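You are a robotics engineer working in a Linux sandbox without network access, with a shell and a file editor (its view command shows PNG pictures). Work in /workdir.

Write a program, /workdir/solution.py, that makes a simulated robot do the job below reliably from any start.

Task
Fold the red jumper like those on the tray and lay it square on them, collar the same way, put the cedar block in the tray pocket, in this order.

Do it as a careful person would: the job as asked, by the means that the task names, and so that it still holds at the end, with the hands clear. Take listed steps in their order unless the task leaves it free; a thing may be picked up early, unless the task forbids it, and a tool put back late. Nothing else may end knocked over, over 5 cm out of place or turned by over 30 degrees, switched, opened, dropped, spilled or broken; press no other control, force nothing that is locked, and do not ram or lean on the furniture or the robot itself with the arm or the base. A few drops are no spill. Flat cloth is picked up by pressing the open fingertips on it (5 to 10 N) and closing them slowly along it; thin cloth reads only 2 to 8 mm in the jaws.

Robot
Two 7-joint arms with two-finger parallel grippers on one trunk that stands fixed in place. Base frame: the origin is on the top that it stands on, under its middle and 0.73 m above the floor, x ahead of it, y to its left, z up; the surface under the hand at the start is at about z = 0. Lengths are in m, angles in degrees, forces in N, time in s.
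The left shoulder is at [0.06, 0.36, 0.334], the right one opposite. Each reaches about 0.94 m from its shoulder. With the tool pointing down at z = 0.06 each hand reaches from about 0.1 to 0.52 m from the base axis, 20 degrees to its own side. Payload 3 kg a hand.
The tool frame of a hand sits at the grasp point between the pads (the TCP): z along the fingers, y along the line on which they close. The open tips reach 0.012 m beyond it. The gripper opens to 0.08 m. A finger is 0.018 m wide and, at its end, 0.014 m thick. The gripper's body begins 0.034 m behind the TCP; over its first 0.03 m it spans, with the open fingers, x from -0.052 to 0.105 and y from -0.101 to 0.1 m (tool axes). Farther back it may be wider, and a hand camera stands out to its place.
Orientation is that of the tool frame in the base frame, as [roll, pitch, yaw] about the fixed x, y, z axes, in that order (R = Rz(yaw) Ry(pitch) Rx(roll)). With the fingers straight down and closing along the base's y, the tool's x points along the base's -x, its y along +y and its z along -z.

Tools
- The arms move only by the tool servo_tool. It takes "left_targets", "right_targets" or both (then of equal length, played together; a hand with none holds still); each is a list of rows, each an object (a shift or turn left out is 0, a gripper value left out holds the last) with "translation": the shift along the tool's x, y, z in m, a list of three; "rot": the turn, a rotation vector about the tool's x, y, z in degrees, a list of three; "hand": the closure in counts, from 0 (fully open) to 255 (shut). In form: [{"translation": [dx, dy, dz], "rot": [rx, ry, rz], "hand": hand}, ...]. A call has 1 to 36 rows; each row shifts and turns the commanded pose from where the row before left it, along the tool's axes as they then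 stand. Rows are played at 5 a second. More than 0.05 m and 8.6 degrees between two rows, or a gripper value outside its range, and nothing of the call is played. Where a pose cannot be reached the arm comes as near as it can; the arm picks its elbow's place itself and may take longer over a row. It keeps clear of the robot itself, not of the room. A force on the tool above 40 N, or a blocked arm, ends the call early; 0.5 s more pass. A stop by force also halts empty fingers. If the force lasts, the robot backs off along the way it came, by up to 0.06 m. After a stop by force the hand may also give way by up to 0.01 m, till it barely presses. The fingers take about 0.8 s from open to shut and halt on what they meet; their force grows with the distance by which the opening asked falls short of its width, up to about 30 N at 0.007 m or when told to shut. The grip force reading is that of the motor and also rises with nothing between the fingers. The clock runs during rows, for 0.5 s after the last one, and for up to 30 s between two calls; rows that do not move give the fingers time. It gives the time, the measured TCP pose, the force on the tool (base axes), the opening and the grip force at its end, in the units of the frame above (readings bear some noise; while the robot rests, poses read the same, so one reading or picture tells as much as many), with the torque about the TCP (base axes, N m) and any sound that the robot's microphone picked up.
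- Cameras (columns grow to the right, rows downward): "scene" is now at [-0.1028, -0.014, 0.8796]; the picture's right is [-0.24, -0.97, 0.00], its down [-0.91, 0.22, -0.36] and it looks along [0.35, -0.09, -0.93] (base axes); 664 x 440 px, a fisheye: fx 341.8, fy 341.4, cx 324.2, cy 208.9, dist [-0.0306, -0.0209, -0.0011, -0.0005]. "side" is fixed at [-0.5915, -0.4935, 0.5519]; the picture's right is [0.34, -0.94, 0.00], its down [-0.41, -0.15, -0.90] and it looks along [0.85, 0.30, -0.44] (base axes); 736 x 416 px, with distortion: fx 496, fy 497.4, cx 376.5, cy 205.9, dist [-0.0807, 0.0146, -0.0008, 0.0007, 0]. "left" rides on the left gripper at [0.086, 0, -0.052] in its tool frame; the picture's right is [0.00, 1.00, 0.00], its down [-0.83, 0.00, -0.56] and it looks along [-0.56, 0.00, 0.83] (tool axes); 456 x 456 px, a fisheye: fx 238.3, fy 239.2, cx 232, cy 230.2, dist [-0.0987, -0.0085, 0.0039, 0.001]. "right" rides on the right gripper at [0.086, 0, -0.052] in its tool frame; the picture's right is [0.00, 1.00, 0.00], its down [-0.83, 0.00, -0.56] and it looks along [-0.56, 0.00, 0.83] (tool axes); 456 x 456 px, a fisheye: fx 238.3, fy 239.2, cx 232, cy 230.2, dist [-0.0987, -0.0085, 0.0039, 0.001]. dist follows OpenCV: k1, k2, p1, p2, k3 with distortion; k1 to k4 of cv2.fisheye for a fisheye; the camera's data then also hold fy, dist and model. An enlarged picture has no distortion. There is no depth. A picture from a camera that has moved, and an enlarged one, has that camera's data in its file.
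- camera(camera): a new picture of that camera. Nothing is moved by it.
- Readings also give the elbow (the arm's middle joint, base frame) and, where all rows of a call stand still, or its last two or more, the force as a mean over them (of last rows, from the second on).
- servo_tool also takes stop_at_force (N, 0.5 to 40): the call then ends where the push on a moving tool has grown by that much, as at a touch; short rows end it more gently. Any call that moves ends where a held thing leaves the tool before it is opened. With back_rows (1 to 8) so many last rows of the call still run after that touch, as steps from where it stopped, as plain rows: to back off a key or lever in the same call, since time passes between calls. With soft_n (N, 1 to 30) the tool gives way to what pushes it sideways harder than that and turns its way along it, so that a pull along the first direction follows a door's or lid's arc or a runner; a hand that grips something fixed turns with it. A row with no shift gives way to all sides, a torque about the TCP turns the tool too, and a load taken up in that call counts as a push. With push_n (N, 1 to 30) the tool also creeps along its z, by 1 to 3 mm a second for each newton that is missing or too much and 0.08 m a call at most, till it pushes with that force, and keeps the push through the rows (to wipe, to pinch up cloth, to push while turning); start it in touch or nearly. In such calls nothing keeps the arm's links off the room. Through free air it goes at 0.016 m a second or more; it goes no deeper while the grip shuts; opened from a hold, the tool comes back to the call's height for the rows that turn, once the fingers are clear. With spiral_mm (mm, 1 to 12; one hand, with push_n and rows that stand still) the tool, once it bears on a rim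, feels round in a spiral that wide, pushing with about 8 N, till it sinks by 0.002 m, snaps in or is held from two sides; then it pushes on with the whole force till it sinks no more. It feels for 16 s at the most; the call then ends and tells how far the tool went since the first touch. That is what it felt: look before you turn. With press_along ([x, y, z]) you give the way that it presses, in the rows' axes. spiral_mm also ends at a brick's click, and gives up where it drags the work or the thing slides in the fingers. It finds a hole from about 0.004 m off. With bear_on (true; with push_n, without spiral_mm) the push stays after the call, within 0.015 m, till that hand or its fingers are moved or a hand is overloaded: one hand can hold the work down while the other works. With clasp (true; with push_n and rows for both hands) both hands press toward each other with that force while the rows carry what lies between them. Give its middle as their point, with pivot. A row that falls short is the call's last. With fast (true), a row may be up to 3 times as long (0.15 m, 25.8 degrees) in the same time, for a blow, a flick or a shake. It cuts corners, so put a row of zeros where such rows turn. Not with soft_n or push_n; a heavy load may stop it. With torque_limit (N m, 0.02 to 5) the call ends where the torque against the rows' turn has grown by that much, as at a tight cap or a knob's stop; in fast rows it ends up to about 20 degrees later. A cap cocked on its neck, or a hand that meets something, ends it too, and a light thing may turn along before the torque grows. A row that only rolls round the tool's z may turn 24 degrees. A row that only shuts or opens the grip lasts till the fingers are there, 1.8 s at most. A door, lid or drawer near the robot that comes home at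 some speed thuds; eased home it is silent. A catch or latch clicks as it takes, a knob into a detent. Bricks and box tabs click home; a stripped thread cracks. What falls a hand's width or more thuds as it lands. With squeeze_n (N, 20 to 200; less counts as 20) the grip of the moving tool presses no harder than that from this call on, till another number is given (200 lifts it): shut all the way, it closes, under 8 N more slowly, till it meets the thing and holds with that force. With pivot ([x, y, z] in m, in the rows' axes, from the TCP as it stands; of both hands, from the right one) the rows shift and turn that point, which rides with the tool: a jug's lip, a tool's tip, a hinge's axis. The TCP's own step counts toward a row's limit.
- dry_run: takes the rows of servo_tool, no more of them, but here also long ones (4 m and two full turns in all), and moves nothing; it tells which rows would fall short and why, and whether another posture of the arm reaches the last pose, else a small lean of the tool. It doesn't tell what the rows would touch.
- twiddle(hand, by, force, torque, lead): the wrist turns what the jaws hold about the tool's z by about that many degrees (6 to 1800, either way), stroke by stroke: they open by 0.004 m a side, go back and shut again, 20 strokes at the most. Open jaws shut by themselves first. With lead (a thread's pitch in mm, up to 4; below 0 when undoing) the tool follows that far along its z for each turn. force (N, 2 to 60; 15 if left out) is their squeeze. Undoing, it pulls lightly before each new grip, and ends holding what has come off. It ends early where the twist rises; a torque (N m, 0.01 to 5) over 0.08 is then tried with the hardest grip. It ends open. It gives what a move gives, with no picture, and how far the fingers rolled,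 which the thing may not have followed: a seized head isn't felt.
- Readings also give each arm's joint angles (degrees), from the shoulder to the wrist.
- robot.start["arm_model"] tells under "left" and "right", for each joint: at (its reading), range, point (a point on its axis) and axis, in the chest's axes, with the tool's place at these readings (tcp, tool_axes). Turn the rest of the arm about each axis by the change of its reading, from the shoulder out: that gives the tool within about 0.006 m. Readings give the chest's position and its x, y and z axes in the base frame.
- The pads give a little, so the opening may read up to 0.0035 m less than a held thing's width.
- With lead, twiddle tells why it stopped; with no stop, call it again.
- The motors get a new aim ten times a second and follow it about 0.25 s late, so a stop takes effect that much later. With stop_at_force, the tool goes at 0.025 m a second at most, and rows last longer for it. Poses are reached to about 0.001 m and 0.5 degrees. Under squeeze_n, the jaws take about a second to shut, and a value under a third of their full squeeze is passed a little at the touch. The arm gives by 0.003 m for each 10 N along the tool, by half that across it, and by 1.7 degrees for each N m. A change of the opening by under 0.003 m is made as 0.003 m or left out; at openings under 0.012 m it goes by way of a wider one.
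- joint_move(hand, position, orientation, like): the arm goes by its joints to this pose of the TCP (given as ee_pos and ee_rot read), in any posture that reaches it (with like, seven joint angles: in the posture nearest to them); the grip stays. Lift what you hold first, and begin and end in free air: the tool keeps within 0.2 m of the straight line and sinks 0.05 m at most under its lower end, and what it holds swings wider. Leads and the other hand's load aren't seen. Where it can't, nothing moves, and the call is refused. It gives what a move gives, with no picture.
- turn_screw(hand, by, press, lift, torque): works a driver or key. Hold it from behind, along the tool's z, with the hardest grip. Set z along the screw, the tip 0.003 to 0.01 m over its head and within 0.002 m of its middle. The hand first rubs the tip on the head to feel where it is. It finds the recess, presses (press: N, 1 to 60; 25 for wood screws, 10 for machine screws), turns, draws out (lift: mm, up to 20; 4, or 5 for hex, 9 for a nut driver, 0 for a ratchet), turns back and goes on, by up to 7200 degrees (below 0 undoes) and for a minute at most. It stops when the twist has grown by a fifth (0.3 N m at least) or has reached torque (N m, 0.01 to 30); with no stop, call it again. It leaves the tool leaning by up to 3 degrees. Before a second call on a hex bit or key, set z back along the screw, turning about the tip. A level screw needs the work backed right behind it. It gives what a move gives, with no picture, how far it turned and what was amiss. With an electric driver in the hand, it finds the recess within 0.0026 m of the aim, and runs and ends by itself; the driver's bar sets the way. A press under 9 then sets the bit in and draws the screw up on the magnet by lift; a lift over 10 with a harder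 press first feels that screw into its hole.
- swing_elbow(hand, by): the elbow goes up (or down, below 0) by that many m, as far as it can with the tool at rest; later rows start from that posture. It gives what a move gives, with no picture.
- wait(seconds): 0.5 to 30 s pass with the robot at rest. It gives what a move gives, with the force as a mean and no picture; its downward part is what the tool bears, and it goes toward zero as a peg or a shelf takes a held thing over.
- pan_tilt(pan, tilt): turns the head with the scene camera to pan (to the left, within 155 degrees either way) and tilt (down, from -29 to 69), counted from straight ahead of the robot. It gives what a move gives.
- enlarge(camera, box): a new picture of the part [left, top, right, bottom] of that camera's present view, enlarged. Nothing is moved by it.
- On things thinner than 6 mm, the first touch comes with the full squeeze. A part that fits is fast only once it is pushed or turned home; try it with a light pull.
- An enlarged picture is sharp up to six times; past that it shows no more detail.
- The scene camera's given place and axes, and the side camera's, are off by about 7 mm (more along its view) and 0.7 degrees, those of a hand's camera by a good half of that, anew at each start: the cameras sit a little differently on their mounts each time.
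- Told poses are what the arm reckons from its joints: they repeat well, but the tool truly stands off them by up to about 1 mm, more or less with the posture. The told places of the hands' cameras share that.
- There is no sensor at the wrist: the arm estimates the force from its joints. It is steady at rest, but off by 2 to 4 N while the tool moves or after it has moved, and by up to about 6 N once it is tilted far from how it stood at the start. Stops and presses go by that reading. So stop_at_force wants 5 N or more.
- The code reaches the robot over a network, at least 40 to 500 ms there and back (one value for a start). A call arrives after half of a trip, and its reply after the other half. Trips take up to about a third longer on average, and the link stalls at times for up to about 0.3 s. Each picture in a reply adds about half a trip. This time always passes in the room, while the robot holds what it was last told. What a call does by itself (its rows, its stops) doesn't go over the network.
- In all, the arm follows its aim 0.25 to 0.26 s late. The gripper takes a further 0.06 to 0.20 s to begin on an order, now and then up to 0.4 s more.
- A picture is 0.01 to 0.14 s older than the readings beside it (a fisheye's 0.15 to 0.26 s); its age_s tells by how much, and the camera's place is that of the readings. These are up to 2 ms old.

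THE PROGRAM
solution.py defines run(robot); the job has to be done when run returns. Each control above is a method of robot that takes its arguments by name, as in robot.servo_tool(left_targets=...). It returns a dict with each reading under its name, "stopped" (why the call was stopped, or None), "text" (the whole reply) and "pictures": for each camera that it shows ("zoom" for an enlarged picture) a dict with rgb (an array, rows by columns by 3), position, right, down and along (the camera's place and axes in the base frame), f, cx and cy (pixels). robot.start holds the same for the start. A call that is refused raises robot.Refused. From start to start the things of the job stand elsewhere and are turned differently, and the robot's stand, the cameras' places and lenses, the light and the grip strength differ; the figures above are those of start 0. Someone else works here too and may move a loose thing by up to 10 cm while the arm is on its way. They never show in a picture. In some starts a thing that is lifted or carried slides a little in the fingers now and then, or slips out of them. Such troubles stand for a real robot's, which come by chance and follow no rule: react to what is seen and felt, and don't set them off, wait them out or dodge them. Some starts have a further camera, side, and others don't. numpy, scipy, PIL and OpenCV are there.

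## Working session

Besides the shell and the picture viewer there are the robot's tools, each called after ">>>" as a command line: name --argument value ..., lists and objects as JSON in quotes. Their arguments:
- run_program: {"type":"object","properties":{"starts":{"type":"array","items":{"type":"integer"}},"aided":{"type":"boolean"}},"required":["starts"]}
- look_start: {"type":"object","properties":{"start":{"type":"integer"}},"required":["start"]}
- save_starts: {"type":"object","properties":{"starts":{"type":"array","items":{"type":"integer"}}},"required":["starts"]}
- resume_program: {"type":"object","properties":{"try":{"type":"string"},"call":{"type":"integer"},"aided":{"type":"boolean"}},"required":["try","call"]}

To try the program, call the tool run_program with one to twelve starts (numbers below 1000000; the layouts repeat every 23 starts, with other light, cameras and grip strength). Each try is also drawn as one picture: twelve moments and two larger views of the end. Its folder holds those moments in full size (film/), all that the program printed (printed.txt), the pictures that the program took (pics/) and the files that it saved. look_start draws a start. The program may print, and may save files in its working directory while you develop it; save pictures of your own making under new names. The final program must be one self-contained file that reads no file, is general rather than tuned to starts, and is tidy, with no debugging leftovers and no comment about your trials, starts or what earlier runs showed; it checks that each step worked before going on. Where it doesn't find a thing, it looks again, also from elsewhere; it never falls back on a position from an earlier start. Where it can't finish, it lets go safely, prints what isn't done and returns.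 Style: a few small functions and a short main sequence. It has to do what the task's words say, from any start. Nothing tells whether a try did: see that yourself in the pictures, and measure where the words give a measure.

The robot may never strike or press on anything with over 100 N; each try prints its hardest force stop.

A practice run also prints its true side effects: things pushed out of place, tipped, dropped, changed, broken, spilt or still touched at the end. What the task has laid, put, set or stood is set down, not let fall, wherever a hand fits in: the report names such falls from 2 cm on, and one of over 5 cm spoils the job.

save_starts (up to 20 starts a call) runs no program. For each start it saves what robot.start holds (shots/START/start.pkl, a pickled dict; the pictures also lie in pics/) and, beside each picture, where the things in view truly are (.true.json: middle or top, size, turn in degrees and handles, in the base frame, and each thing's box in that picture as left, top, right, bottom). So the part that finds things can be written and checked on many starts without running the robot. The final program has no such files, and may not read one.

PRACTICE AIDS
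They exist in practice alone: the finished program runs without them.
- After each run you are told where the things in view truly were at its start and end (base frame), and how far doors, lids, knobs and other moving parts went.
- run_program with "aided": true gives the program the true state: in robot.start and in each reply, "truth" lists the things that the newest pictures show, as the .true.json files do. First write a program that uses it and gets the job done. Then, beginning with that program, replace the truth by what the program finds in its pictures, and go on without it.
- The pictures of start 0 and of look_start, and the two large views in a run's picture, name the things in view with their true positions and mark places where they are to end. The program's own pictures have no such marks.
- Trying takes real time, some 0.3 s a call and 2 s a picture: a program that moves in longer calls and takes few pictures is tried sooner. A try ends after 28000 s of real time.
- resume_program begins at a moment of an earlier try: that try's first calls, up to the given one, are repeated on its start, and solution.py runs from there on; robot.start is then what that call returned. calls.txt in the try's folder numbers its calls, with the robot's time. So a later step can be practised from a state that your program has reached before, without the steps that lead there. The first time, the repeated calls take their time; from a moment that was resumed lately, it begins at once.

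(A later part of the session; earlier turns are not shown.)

```bash
cd /workdir; cat fin/make.py; cat fin/a_arms.py
```

```text
# make.py [final] [NAME=VALUE ...]: lines ending in #dbg are dropped for the final; a line whose indent ends in "  \" belongs to a #dbg branch above it
import sys,re
src=''.join(open(f'/workdir/fin/{n}.py').read() for n in ('a_arms','b_see','c_job'))
final='final' in sys.argv
out=[]
for l in src.split('\n'):
    m=re.match(r'^( *)  \\(.*)$',l)
    if l.rstrip().endswith('#dbg') and final: continue
    if m: l=m.group(1)+('' if final else '    ')+m.group(2)
    out.append(l)
src='\n'.join(out)
if not final:
    flags=dict(DRY='False',WRONG='False',JUMPER='True',BLOCKS='True'); flags.update(a.split('=',1) for a in sys.argv[1:] if '=' in a)
    src=src.replace("K = START // 23  #dbg","K = START // 23  #dbg\n"+'\n'.join(f'{k} = {v}' for k,v in flags.items()))
compile(src,'solution.py','exec')
open('/workdir/tmp/prog.py' if 'tmp' in sys.argv else '/workdir/solution.py','w').write(src)
print(len(out),'lines')
"""Fold the red jumper, lay it on the pile in the tray, then put the cedar block in the tray's pocket.

The jumper is hung up by one cuff, stretched between both and laid down doubled, front outward. Its hem is brought
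level with the collar, the sleeves are folded over it, and the bundle is turned over onto the pile by its collar end.
All places are in the base frame, mirrored so that the jumper and the "near" arm are at positive y.
"""
import time, pickle, os, traceback  #dbg
import cv2
import numpy as np
from scipy import ndimage
from scipy.spatial.transform import Rotation as Rot
np.set_printoptions(suppress=True)  #dbg
START = int(os.getcwd().split('start')[-1].split('_')[0]) if 'start' in os.getcwd() else 0  #dbg
K = START // 23  #dbg
def log(*a):  #dbg
    with open('log.txt', 'a') as f: print(*[np.round(x, 3) if isinstance(x, (float, np.ndarray, np.floating)) else x for x in a], file=f)  #dbg

NEAR, FAR = HANDS = ("near", "far")
SIDE = {NEAR: 1, FAR: -1}
HOME = {NEAR: np.array([0.36, 0.64, 0.24, 0, 0, 0]), FAR: np.array([0.4, -0.28, 0.24, 70, 0, 0])}
UP = np.array([0, 0, 1.0, 0, 0, 0])
TOOL_DOWN = np.diag([-1.0, 1.0, -1.0])
CAMERA_AT = np.array([0.086, 0.0, -0.052])
PALM = np.array([[x, y, -0.034] for x in (-0.035, 0.035) for y in (-0.105, 0.105)] + [[-0.06, 0, -0.034], [0.11, 0, -0.036]])
WRIST_BACK, WRIST_ASIDE, UPPER_ARM, FOREARM = 0.207, 0.088, 0.3266, 0.3928
FOLDED, STRETCHED, ELBOW_BACK = 0.25, 0.69, 1.88
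BASE_CLEAR, WALL_CLEAR = 0.195, 0.075

BLOCK = np.array([0.07, 0.032])
TRAY_WIDTH, TRAY_LENGTH, POCKET_IN, POCKET_FLOOR, POCKET_RIM = 0.23, 0.32, 0.039, 0.006, 0.03
PILE_TOP, PILE_WIDEST = 0.057, 0.042
HANG_HEIGHT = 0.78

CELL = 0.002
GRID = np.mgrid[-0.2:0.8:CELL, -1:1:CELL].transpose(1, 2, 0)


class Trouble(Exception):
    """A step didn't come out as it should."""


def expect(condition, otherwise):
    if not condition:
        raise Trouble(otherwise)


def unit(v):
    return np.asarray(v, float) / (np.linalg.norm(v, axis=-1, keepdims=True) + 1e-12)


def heading(v):
    return np.degrees(np.arctan2(v[1], v[0]))


def toward(angle):
    return np.array([np.cos(np.radians(angle)), np.sin(np.radians(angle))])


def wrap(angle):
    return (angle + 180) % 360 - 180


def counts(width):
    return int(round(255 * (1 - width / 0.08)))


def pose(xy, z, yaw, lean=(0, 0)):
    """x, y, z, the yaw that the hand's camera faces, and the lean of the fingertips in x and y."""
    return np.array([xy[0], xy[1], z, yaw, lean[0], lean[1]], float)


def rotation(p):
    lean = Rot.from_rotvec([p[5], -p[4], 0], degrees=True)
    return (lean * Rot.from_euler("z", p[3], degrees=True)).as_matrix() @ TOOL_DOWN


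def palm(p, leans):
    """The corners of the gripper's body at this pose, for each of the leans."""
    tilts = Rot.from_rotvec(leans @ [[0, -1, 0], [1, 0, 0]], degrees=True).as_matrix()
    return p[:3] + (tilts @ rotation(pose(p, 0, p[3])) @ PALM.T).transpose(0, 2, 1)


def view(xy, height, yaw, lean=20):
    """The pose that puts a hand's camera over this place, with the fingers out of its way."""
    p = pose(xy, height, yaw, -lean * toward(yaw))
    p[:3] -= rotation(p) @ CAMERA_AT
    return p


class Arms:
    """The robot's two arms and their cameras."""

    def __init__(self, robot):
        self.robot, self.now = robot, robot.start
        self.wall, self.ground, self.easing = 0.6, lambda xy: 0.0, True
        self.n = 0  #dbg
        self.face(1)

    def face(self, side):
        """Call the left arm (1) or the right arm (-1) the near one."""
        self.mirror = np.array([1.0, side, 1.0])
        self.name = dict(zip(HANDS[::side], ("left", "right")))
        feet = {h: self.robot.start["arm_model"][self.name[h]]["point"][0] for h in HANDS}
        self.shoulder = {h: (np.array([*feet[h][:2], 0]) + self.now["chest position"]) * self.mirror for h in HANDS}
        self.aim = dict(HOME)
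        self.aim = {h: self.measured(h) for h in HANDS}

    def call(self, name, **arguments):
        t = time.time()  #dbg
        self.n += 1  #dbg
        try:
            reply = getattr(self.robot, name)(**arguments)
        except self.robot.Refused as refusal:
            log(f"[{self.n}] {name} REFUSED {refusal}")  #dbg
            raise Trouble(str(refusal))
        if "left_ee_pos" in reply:
            self.now = reply
        extra = [l for l in reply['text'].split('\n') if l.split(':')[0] not in self.robot.start and not any(k in l for k in ('joints allow', 'mean force', 'so far', 'stopped in'))] if name not in ('camera', 'enlarge') else ''  #dbg
        if name not in ('camera', 'enlarge'): log(f"[{self.n}] {name} real {time.time()-t:.0f} sim {reply.get('time')} {str(reply.get('stopped') or '')[:110]} {str(extra or '')[:260]}")  #dbg
        return reply

    def show(self, h):  #dbg
        r, n = self.now, self.name[h]  #dbg
        log('   ', h, self.at(h), self.aim[h][3:].round(), 'F', r[n+'_force'], 'w', str(r[n+'_gripper_width']), 'q', np.round(r[n+'_joint angles']).astype(int).tolist(), 'elb', np.round(self.mirror * r[n+'_elbow'], 2), 'ELBOWBACK' * (r[n+'_elbow'][0] < -0.07))  #dbg
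#dbg
    def truth(self, name='red jumper'):  #dbg
        for x in self.now.get('truth') or []:  #dbg
            if x['name'] == name: return {k: np.array(v) * self.mirror if k in ('centre', 'top', 'own_corners', 'neck', 'corners') else v * self.mirror[1] if k == 'yaw' else v for k, v in x.items()}  #dbg
#dbg
    def tr(self):  #dbg
        t = self.truth()  #dbg
        if t: log('    T', *[np.round(t[k], 3).tolist() for k in ('own_corners', 'neck', 'lies_open', 'top_z')])  #dbg
#dbg
    def shot(self, tag, point=None, half=0.25, camera='scene'):  #dbg
        camera = self.name.get(camera, camera)  #dbg
        if camera not in self.robot.start['pictures']: return  #dbg
        if point is None:  #dbg
            pic = self.call('camera', camera=camera)['pictures'][camera]  #dbg
        else:  #dbg
            pic = self.seen[camera]; u, v = project(pic, point); h = pic['f'] * half / np.linalg.norm(np.array(point) - pic['position']); H, W = pic['rgb'].shape[:2]  #dbg
            pic = self.call('enlarge', camera=camera, box=[int(x) for x in (max(u - h, 0), max(v - h, 0), min(u + h, W), min(v + h, H))])['pictures']['zoom']  #dbg
        pic = self.keep(pic, tag)  #dbg
        if point is None: self.seen[camera] = pic  #dbg
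#dbg
    seen = {}  #dbg
    def keep(self, pic, tag):  #dbg
        pic = {**pic, **{k: np.array(pic[k]) * self.mirror for k in ("position", "right", "down", "along")}}  #dbg
        pic['truth'] = self.truth(); pic['all'] = {x['name']: self.truth(x['name']) for x in self.now.get('truth') or []}  #dbg
        pickle.dump(pic, open(f'{self.n:03d}_{tag}.pkl', 'wb'))  #dbg
        return pic  #dbg
#dbg
    tag = 'pic'  #dbg
    def snap(self, hand):
        pic = self.call("camera", camera=self.name[hand])["pictures"][self.name[hand]]
        self.seen[self.name[hand]] = self.keep(pic, self.tag); self.tr()  #dbg
        return {**pic, **{k: np.array(pic[k]) * self.mirror for k in ("position", "right", "down", "along")}}

    def at(self, hand):
        return self.mirror * self.now[self.name[hand] + "_ee_pos"]

    def mirrored(self, axes):
        return axes * np.outer(self.mirror, self.mirror)

    def axes(self, hand):
        return self.mirrored(Rot.from_euler("xyz", self.now[self.name[hand] + "_ee_rot"], degrees=True).as_matrix())

    def width(self, hand):
        return self.now[self.name[hand] + "_gripper_width"]

    def has_cloth(self, hand):
        return 0.001 < self.width(hand) < 0.02

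    def measured(self, hand):
        axes = self.axes(hand)
        lean = np.degrees(np.arccos(np.clip(-axes[2, 2], -1, 1))) * unit(axes[:2, 2])
        upright = rotation(pose((0, 0), 0, 0, lean)).T @ axes
        yaw = self.aim[hand][3] + wrap(-heading(upright[:, 0]) - self.aim[hand][3])
        return pose(self.at(hand), self.at(hand)[2], yaw, lean)

    def outward(self, hand, xy):
        return unit(np.asarray(xy)[:2] - self.shoulder[hand][:2])

    def inside(self, xy):
        """That place, or the nearest one that is clear of the arms' bases and the wall."""
        return np.array([np.clip(xy[0], BASE_CLEAR, self.wall - WALL_CLEAR), xy[1]])

    def strain(self, hand, p, leans):
        """For each lean, by how much the arm is folded, stretched, tipped back or out toward the wall too far."""
        size = np.radians(np.linalg.norm(leans, axis=1, keepdims=True))
        tips = np.hstack([np.sin(size) * unit(leans), -np.cos(size)])
        back = np.r_[-self.outward(hand, p), 0]
        wrist = p[:3] - WRIST_BACK * tips + WRIST_ASIDE * unit(back - (tips @ back)[:, None] * tips)
        reach = np.linalg.norm(wrist - self.shoulder[hand], axis=1)
        rise = np.arcsin((wrist[:, 2] - self.shoulder[hand][2]) / reach)
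        rise += np.arccos(np.clip((UPPER_ARM ** 2 + reach ** 2 - FOREARM ** 2) / (2 * UPPER_ARM * reach), -1, 1))
        front = palm(p, leans)[..., 0].max(1)
        return np.max([FOLDED - reach, reach - STRETCHED, 0.2 * (rise - ELBOW_BACK), front - self.wall, 0 * reach], axis=0)

    def eased(self, hand, p):
        """The pose, leant toward or away from the shoulder just enough to be in easy reach."""
        more = np.arange(-60, 65, 0.5)
        leans = p[4:] + more[:, None] * self.outward(hand, p)
        return np.r_[p[:4], leans[np.argmin(np.abs(more) + 1e4 * self.strain(hand, p, leans))]]

    def stance(self, hand, xy, z, yaw, flips=(0, 180, -180)):
        """A pose in reach and clear of the tray, with level fingertips that close as nearly across this yaw as can be."""
        for turn in sorted(range(-90, 91, 5), key=abs):
            for flip in flips:
                p = pose(xy, z, yaw + turn + flip)
                if -200 < SIDE[hand] * (p[3] - heading(self.outward(hand, xy))) < 110:
                    leans = np.array(sorted(range(-35, 16), key=abs))[:, None] * toward(p[3])
                    corners = palm(p, leans)
                    good = (self.strain(hand, p, leans) < 0.002) & (corners[..., 2] > self.ground(corners[..., :2]) + 0.012).all(1)
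                    if good.any():
                        return np.r_[p[:4], leans[np.argmax(good)]]
        raise Trouble(f"the {self.name[hand]} hand can't reach {np.round(xy * self.mirror[:2], 2)}")

    def go(self, hand, p):
        """Take an empty hand through free air to a pose, elbow up; near the wall it keeps to straight lines."""
        def inboard(q):
            return self.eased(hand, pose((self.wall - 0.2, q[1]), max(q[2], 0.2), q[3]) if q[0] > self.wall - 0.17 else q)
        if np.allclose(self.aim[hand][:4], p[:4], atol=0.01):
            return
        if self.aim[hand][0] > self.wall - 0.17:
            self.move({hand: [inboard(self.aim[hand])]})
        via = inboard(p)
        swing, reach = heading(self.outward(hand, via)), np.linalg.norm(via[:2] - self.shoulder[hand][:2])
        like = [-SIDE[hand] * swing, 90 * (reach - 0.2 - via[2]), 0, 120, 0, 55, SIDE[hand] * (via[3] - swing)]
        turn = Rot.from_matrix(self.mirrored(rotation(via))).as_euler("xyz", degrees=True)
        try:
            self.call("joint_move", hand=self.name[hand], position=(via[:3] * self.mirror).tolist(),
                      orientation=turn.tolist(), like=[float(v) for v in like])
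        except Trouble:
            return self.move({hand: [p]})
        self.aim[hand] = via
        self.show(hand)  #dbg
        self.check([hand])
        if p[0] > via[0]:
            self.move({hand: [p]})

    def check(self, hands):
        short = max(np.linalg.norm(self.at(h) - self.aim[h][:3]) for h in hands)
        if self.now["stopped"] or short > 0.01:
            self.aim.update({h: self.measured(h) for h in hands})
            log('SHORT', short)  #dbg
            expect(short < 0.04, self.now["stopped"] or "a hand fell short")

    def path(self, ways, speed):
        """Way points of each hand, turned into poses a fifth of a second apart."""
        start, steps = {h: self.measured(h) for h in ways}, {h: [] for h in ways}
        for ends in zip(*[zip([start[h]] + w[:-1], w) for h, w in ways.items()]):
            legs = np.array([[self.eased(h, p) if self.easing else p for p in np.linspace(a, b, 25)] for h, (a, b) in zip(ways, ends)])
            legs[:, 0] = [([start[h]] + steps[h])[-1] for h in ways]
            gaps = np.diff(legs, axis=1)
            cost = np.maximum(np.linalg.norm(gaps[..., :3], axis=2) * 5 / speed, np.linalg.norm(gaps[..., 3:], axis=2) / 7.5)
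            clock = np.r_[0, np.cumsum(cost.max(0) + 1e-6)]
            ticks = np.linspace(0, clock[-1], int(np.ceil(clock[-1])) + 1)[1:]
            for h, leg in zip(ways, legs):
                steps[h] += list(np.array([np.interp(ticks, clock, c) for c in leg.T]).T)
        return {h: [*s[:-1], 0.4 * ([start[h]] + s)[-2] + 0.6 * s[-1], s[-1]] for h, s in steps.items()}

    def rows(self, hand, poses):
        here, axes, rows = self.at(hand), self.axes(hand), []
        for p in poses:
            then = rotation(p)
            rows.append({"translation": (axes.T @ (p[:3] - here) * self.mirror).tolist(),
                         "rot": Rot.from_matrix(self.mirrored(axes.T @ then)).as_rotvec(degrees=True).tolist()})
            here, axes = p[:3], then
        return rows

    def reaches(self, hand, way):
        steps = self.path({hand: way}, 0.23)[hand]
        rows = self.rows(hand, steps[::-(len(steps) // 36 + 1)][::-1])
        return "every row is in reach" in self.call("dry_run", **{self.name[hand] + "_targets": rows})["text"]

    def play(self, rows, **options):
        """Play the rows, and tell whether they ran to their end."""
        for first in range(0, max(map(len, rows.values())), 36):
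            self.call("servo_tool", **{self.name[h] + "_targets": r[first:first + 36] for h, r in rows.items()}, **options)
            if self.now["stopped"]:
                break
        for h in rows: self.show(h)  #dbg
        return not self.now["stopped"]

    def move(self, ways, speed=0.23, opening=None, rest=0):
        """Take the hands through their way points together."""
        steps = self.path(ways, speed)
        rows = {h: self.rows(h, s + s[-1:] * rest) for h, s in steps.items()}
        for h in ways:
            self.aim[h] = steps[h][-1]
            if opening is not None:
                rows[h][0]["hand"] = counts(opening)
        self.play(rows)
        self.check(ways)

    def together(self, *pairs, **options):
        self.move({h: [pair[h] for pair in pairs] for h in HANDS}, **options)

    def feel(self, ends, speed=0.025):
        """Move slowly till the hands meet resistance, and tell whether they came all the way."""
        free = self.play({h: self.rows(h, s) for h, s in self.path({h: [p] for h, p in ends.items()}, speed).items()}, stop_at_force=7)
        self.aim.update({h: self.measured(h) for h in ends})
        return free

    def fingers(self, hands, width):
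        self.play({h: [{"hand": counts(width)}] for h in hands})

    def let_go(self, hands, width=0.03):
        self.fingers(hands, width)
        self.move({h: [self.aim[h] + 0.09 * UP] for h in hands})
```

```bash
cd /workdir; cat fin/b_see.py
```

```text
class Frame:
    """Axes on the table: v runs along, u runs across toward the near arm's side."""

    def __init__(self, origin, along):
        self.origin, self.along = np.array(origin), unit(along)
        self.side = self.along[::-1] * (-1, 1) * np.sign(self.along[0])
        self.turn = heading(self.side) - 90

    def at(self, u, v):
        return self.origin + u * self.side + v * self.along

    def of(self, points):
        return (points - self.origin) @ np.array([self.side, self.along]).T


def project(pic, points):
    """Where points show in a fisheye picture."""
    x, y, z = [(np.asarray(points) - pic["position"]) @ pic[axis] for axis in ("right", "down", "along")]
    r = np.hypot(x, y) + 1e-12
    angle = np.arctan2(r, z)
    spread = np.where(angle < 1.3, angle * np.polyval(np.r_[pic["dist"][3::-1], 1], angle ** 2), 100) / r if pic.get('model') == 'fisheye' else np.where(angle < 1.3, np.tan(angle), 100) / r  #dbg
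    if False:  #dbg
      \spread = np.where(angle < 1.3, angle * np.polyval(np.r_[pic["dist"][3::-1], 1], angle ** 2), 100) / r
    return np.stack([pic["cx"] + pic["f"] * x * spread, pic["cy"] + pic.get("fy", pic["f"]) * y * spread], -1)


def largest(mask):
    n, labels, stats, _ = cv2.connectedComponentsWithStats(ndimage.binary_opening(mask, np.ones((3, 3))).astype(np.uint8))
    return labels == 1 + np.argmax(stats[1:, 4]) if n > 1 else labels > 0


def span(values):
    expect(len(values) > 10, "too little of it is seen")
    return np.percentile(values, [0.5, 99.5])


class Sight:
    """A picture as it would look from straight above the height z, sorted by colour against the table's wood."""

    def __init__(self, pic, z=0.003):
        pixels = project(pic, np.dstack([GRID, np.full(GRID.shape[:2], z)])).astype(np.float32)
        rgb = cv2.remap(pic["rgb"], pixels[..., 0], pixels[..., 1], cv2.INTER_LINEAR)
        self.rgb = rgb  #dbg
        seen = rgb.max(-1) > 12
        r, g, b = np.log(cv2.GaussianBlur(rgb.astype(np.float32), (0, 0), 0.8) + 4).transpose(2, 0, 1)
        self.distance = np.linalg.norm(GRID - pic["position"][:2], axis=-1)
        sample = seen & (g - b > 0.25) & (r - g > 0.05) & (r - g < g - b) & (self.distance < 0.4)
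        expect(sample.any(), "the table isn't in view")
        red, yellow, light = [c - np.median(c[sample]) for c in (r - g, g - b, g)]
        self.redness, self.light = red, light
        self.wood = seen & (np.abs(red) < 0.2) & (yellow > -0.15) & (light > -0.45)
        self.grey = seen & (red < 0) & (yellow < -0.17)
        self.red = seen & (red - yellow > 0.42) & (red > 0.25) & (yellow < -0.08)
        self.brown = seen & (red > 0.17) & (light < -0.25) & ~self.red


class Cloth:
    """The red jumper's outline at the height z."""

    def __init__(self, pic, z=0.003):
        sight = Sight(pic, z)
        self.pic, self.light = pic, sight.light
        self.mask = ndimage.binary_fill_holes(largest(ndimage.binary_closing(sight.red, np.ones((3, 3)))))
        self.points = GRID[self.mask]
        expect(len(self.points) * CELL ** 2 > 0.003, "the red jumper isn't in view")

    def tip(self):
        """A place on the narrow end that sticks out most from the heap, and the heading from it into the cloth."""
        depth = cv2.distanceTransform(self.mask.astype(np.uint8), cv2.DIST_L2, 5)
        full = cv2.GaussianBlur(self.mask.astype(np.float32), (0, 0), 0.015 / CELL)[self.mask]
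        tip = self.points[np.argmax(np.linalg.norm(self.points - GRID[depth > 0.9 * depth.max()].mean(0), axis=1) - 0.1 * full)]
        inward = unit(self.points[np.linalg.norm(self.points - tip, axis=1) < 0.04].mean(0) - tip)
        return tip + 0.008 * inward, heading(inward)

    def cuff(self, way):
        """The middle of the end that reaches farthest that way, and the heading from it along the sleeve."""
        reach = self.points @ way
        gap = np.linalg.norm(self.points - self.points[reach > reach.max() - 0.002].mean(0), axis=1)
        expect(gap.max() > 0.11, "no sleeve is in view")
        inward = unit(self.points[(gap > 0.06) & (gap < 0.11)].mean(0) - self.points[gap < 0.06].mean(0))
        depth = self.points[gap < 0.08] @ inward
        return self.points[gap < 0.08][depth < depth.min() + 0.03].mean(0), heading(inward)

    def body(self, f):
        """The frame on the middle of the fold, the doubled body's length at either side and its width at the far end."""
        for _ in range(2):
            u, v = f.of(self.points).T
            folds, tops = np.array([span(v[np.abs(u - at) < 0.015]) for at in (-0.06, 0.06)]).T
            sides = span(u[(v > tops.mean() - 0.035) & (np.abs(u) < 0.19)])
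            f = Frame(f.at(sides.mean(), folds.mean()), f.along - f.side * (folds[1] - folds[0]) / 0.12)
        return f, tops - folds, np.ptp(sides)

    def creases(self, f, half, length):
        """How dark the darkest lines are in this part of the cloth."""
        u, v = np.moveaxis(f.of(GRID), -1, 0)
        lines = cv2.GaussianBlur(self.light, (0, 0), 3) - cv2.GaussianBlur(self.light, (0, 0), 0.7)
        return np.percentile(lines[(np.abs(u) < half) & (v > 0.02) & (v < length)], 98)


def find_block(pic):
    """The middle and heading of the block: the patch of its size that is reddest against the wood round it."""
    sight = Sight(pic, 0.011)
    wood = ndimage.binary_erosion(sight.wood) & (sight.distance < 0.42)
    expect(wood.any(), "the table isn't in view")
    part = ndimage.find_objects(wood.astype(int))[0]
    wood, redness = wood[part].astype(np.float32), (sight.redness * wood)[part].astype(np.float32)
    offsets, fits = np.mgrid[-26:27, -26:27].transpose(1, 2, 0) * CELL, []
    for angle in range(-90, 90, 4):
        beyond = (np.abs(offsets @ np.array([toward(angle), toward(angle + 90)]).T) - BLOCK / 2).max(-1)
        within = np.clip(0.5 - beyond / CELL, 0, 1)
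        (inside, share), (rim, rim_share) = [[cv2.filter2D(image, -1, k / k.sum()) for image in (redness, wood)]
                                             for k in (within, (1 - within) * (beyond < 0.01))]
        match = (inside - rim / np.maximum(rim_share, 0.1)) * (share > 0.8) * (rim_share > 0.55)
        fits.append((match.max(), angle, GRID[part][match >= match.max() - 0.002].mean(0)))
    match, angle, middle = max(fits)
    log('block', middle, angle, float(match))  #dbg
    expect(match > 0.04, "the cedar block isn't in view")
    return middle, angle


def find_tray(pic):
    """The frame in the middle of the tray's pocket, whose v runs toward the pile."""
    points = GRID[largest(Sight(pic, POCKET_RIM).brown)]
    expect(len(points) * CELL ** 2 > 0.012, "the tray isn't in view")
    middle, size, angle = cv2.minAreaRect(points.astype(np.float32))
    along = toward(angle + 90 * (abs(size[0] - TRAY_WIDTH) < abs(size[1] - TRAY_WIDTH)))
    f = Frame(middle, along * np.sign((middle - points.mean(0)) @ along))
    u, v = f.of(points).T
    sides = span(u[v < span(v)[0] + 0.06])
    expect(abs(np.ptp(sides) - TRAY_WIDTH) < 0.025, "the tray's pocket isn't in full view")
    return Frame(f.at(sides.mean(), span(v)[0] + POCKET_IN), f.along)


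class Table:
    """The table's far edge, the tray and the pile on it."""

    def __init__(self, pic):
        self.tray, sight = find_tray(pic), Sight(pic, PILE_WIDEST)
        self.edge = span(GRID[largest(Sight(pic).wood).sum(1) > 0.1 / CELL, 0, 0])[1]
        top = largest(sight.grey & (np.abs(self.tray.of(GRID) - (0, 0.17)) < (0.11, 0.125)).all(-1))
        uv = self.tray.of(GRID[top])
        spans = np.array([span(c) for c in uv.T])
        self.spot, self.size = spans.mean(1), np.ptp(spans, axis=1) + 0.008
        expect(self.size.min() > 0.14, "the pile isn't in view")
        self.neckline = min((-1, 1), key=lambda end: sight.light[top][(np.abs(uv - self.spot - (0, 0.045 * end)) < 0.03).all(1)].mean())
        side = np.array([self.tray.at(TRAY_WIDTH / 2, v - POCKET_IN) for v in np.linspace(0, TRAY_LENGTH, 9)])
        self.rim = side[side[:, 0] >= min(0.22, side[:, 0].max()), 1].max()
        self.ahead = np.sign(self.pile().along[0])

    def pile(self):
        """The frame in the middle of the pile, whose v runs toward the collar."""
        return Frame(self.tray.at(*self.spot), self.tray.along * self.neckline)

    def on_pile(self, xy, margin=0.0):
        return (np.abs(self.pile().of(xy)) < self.size / 2 + margin).all(-1)

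    def ground(self, xy):
        on_tray = (np.abs(self.tray.of(xy) - (0, TRAY_LENGTH / 2 - POCKET_IN)) < np.array([TRAY_WIDTH, TRAY_LENGTH]) / 2 + 0.01).all(-1)
        return np.where(self.on_pile(xy, 0.01), PILE_TOP, POCKET_RIM * on_tray)


def search(b, hand, xy, find, height=0.42, yaw=None):
    """Look down at a place, and from round about it if need be, till find() makes sense of a picture."""
    b.go(FAR if hand == NEAR else NEAR, HOME[FAR if hand == NEAR else NEAR])
    for left, shift in zip((3, 2, 1, 0), ((0, 0), (0.08, 0.05), (0, -0.2), (0, 0.2))):
        b.go(hand, view(np.add(xy, shift), height, 90 * (hand == FAR) if yaw is None else yaw))
        try:
            return find(b.snap(hand))
        except Trouble:
            log('NOT FOUND', traceback.format_exc()[-200:])  #dbg
            if not left:
                raise
```

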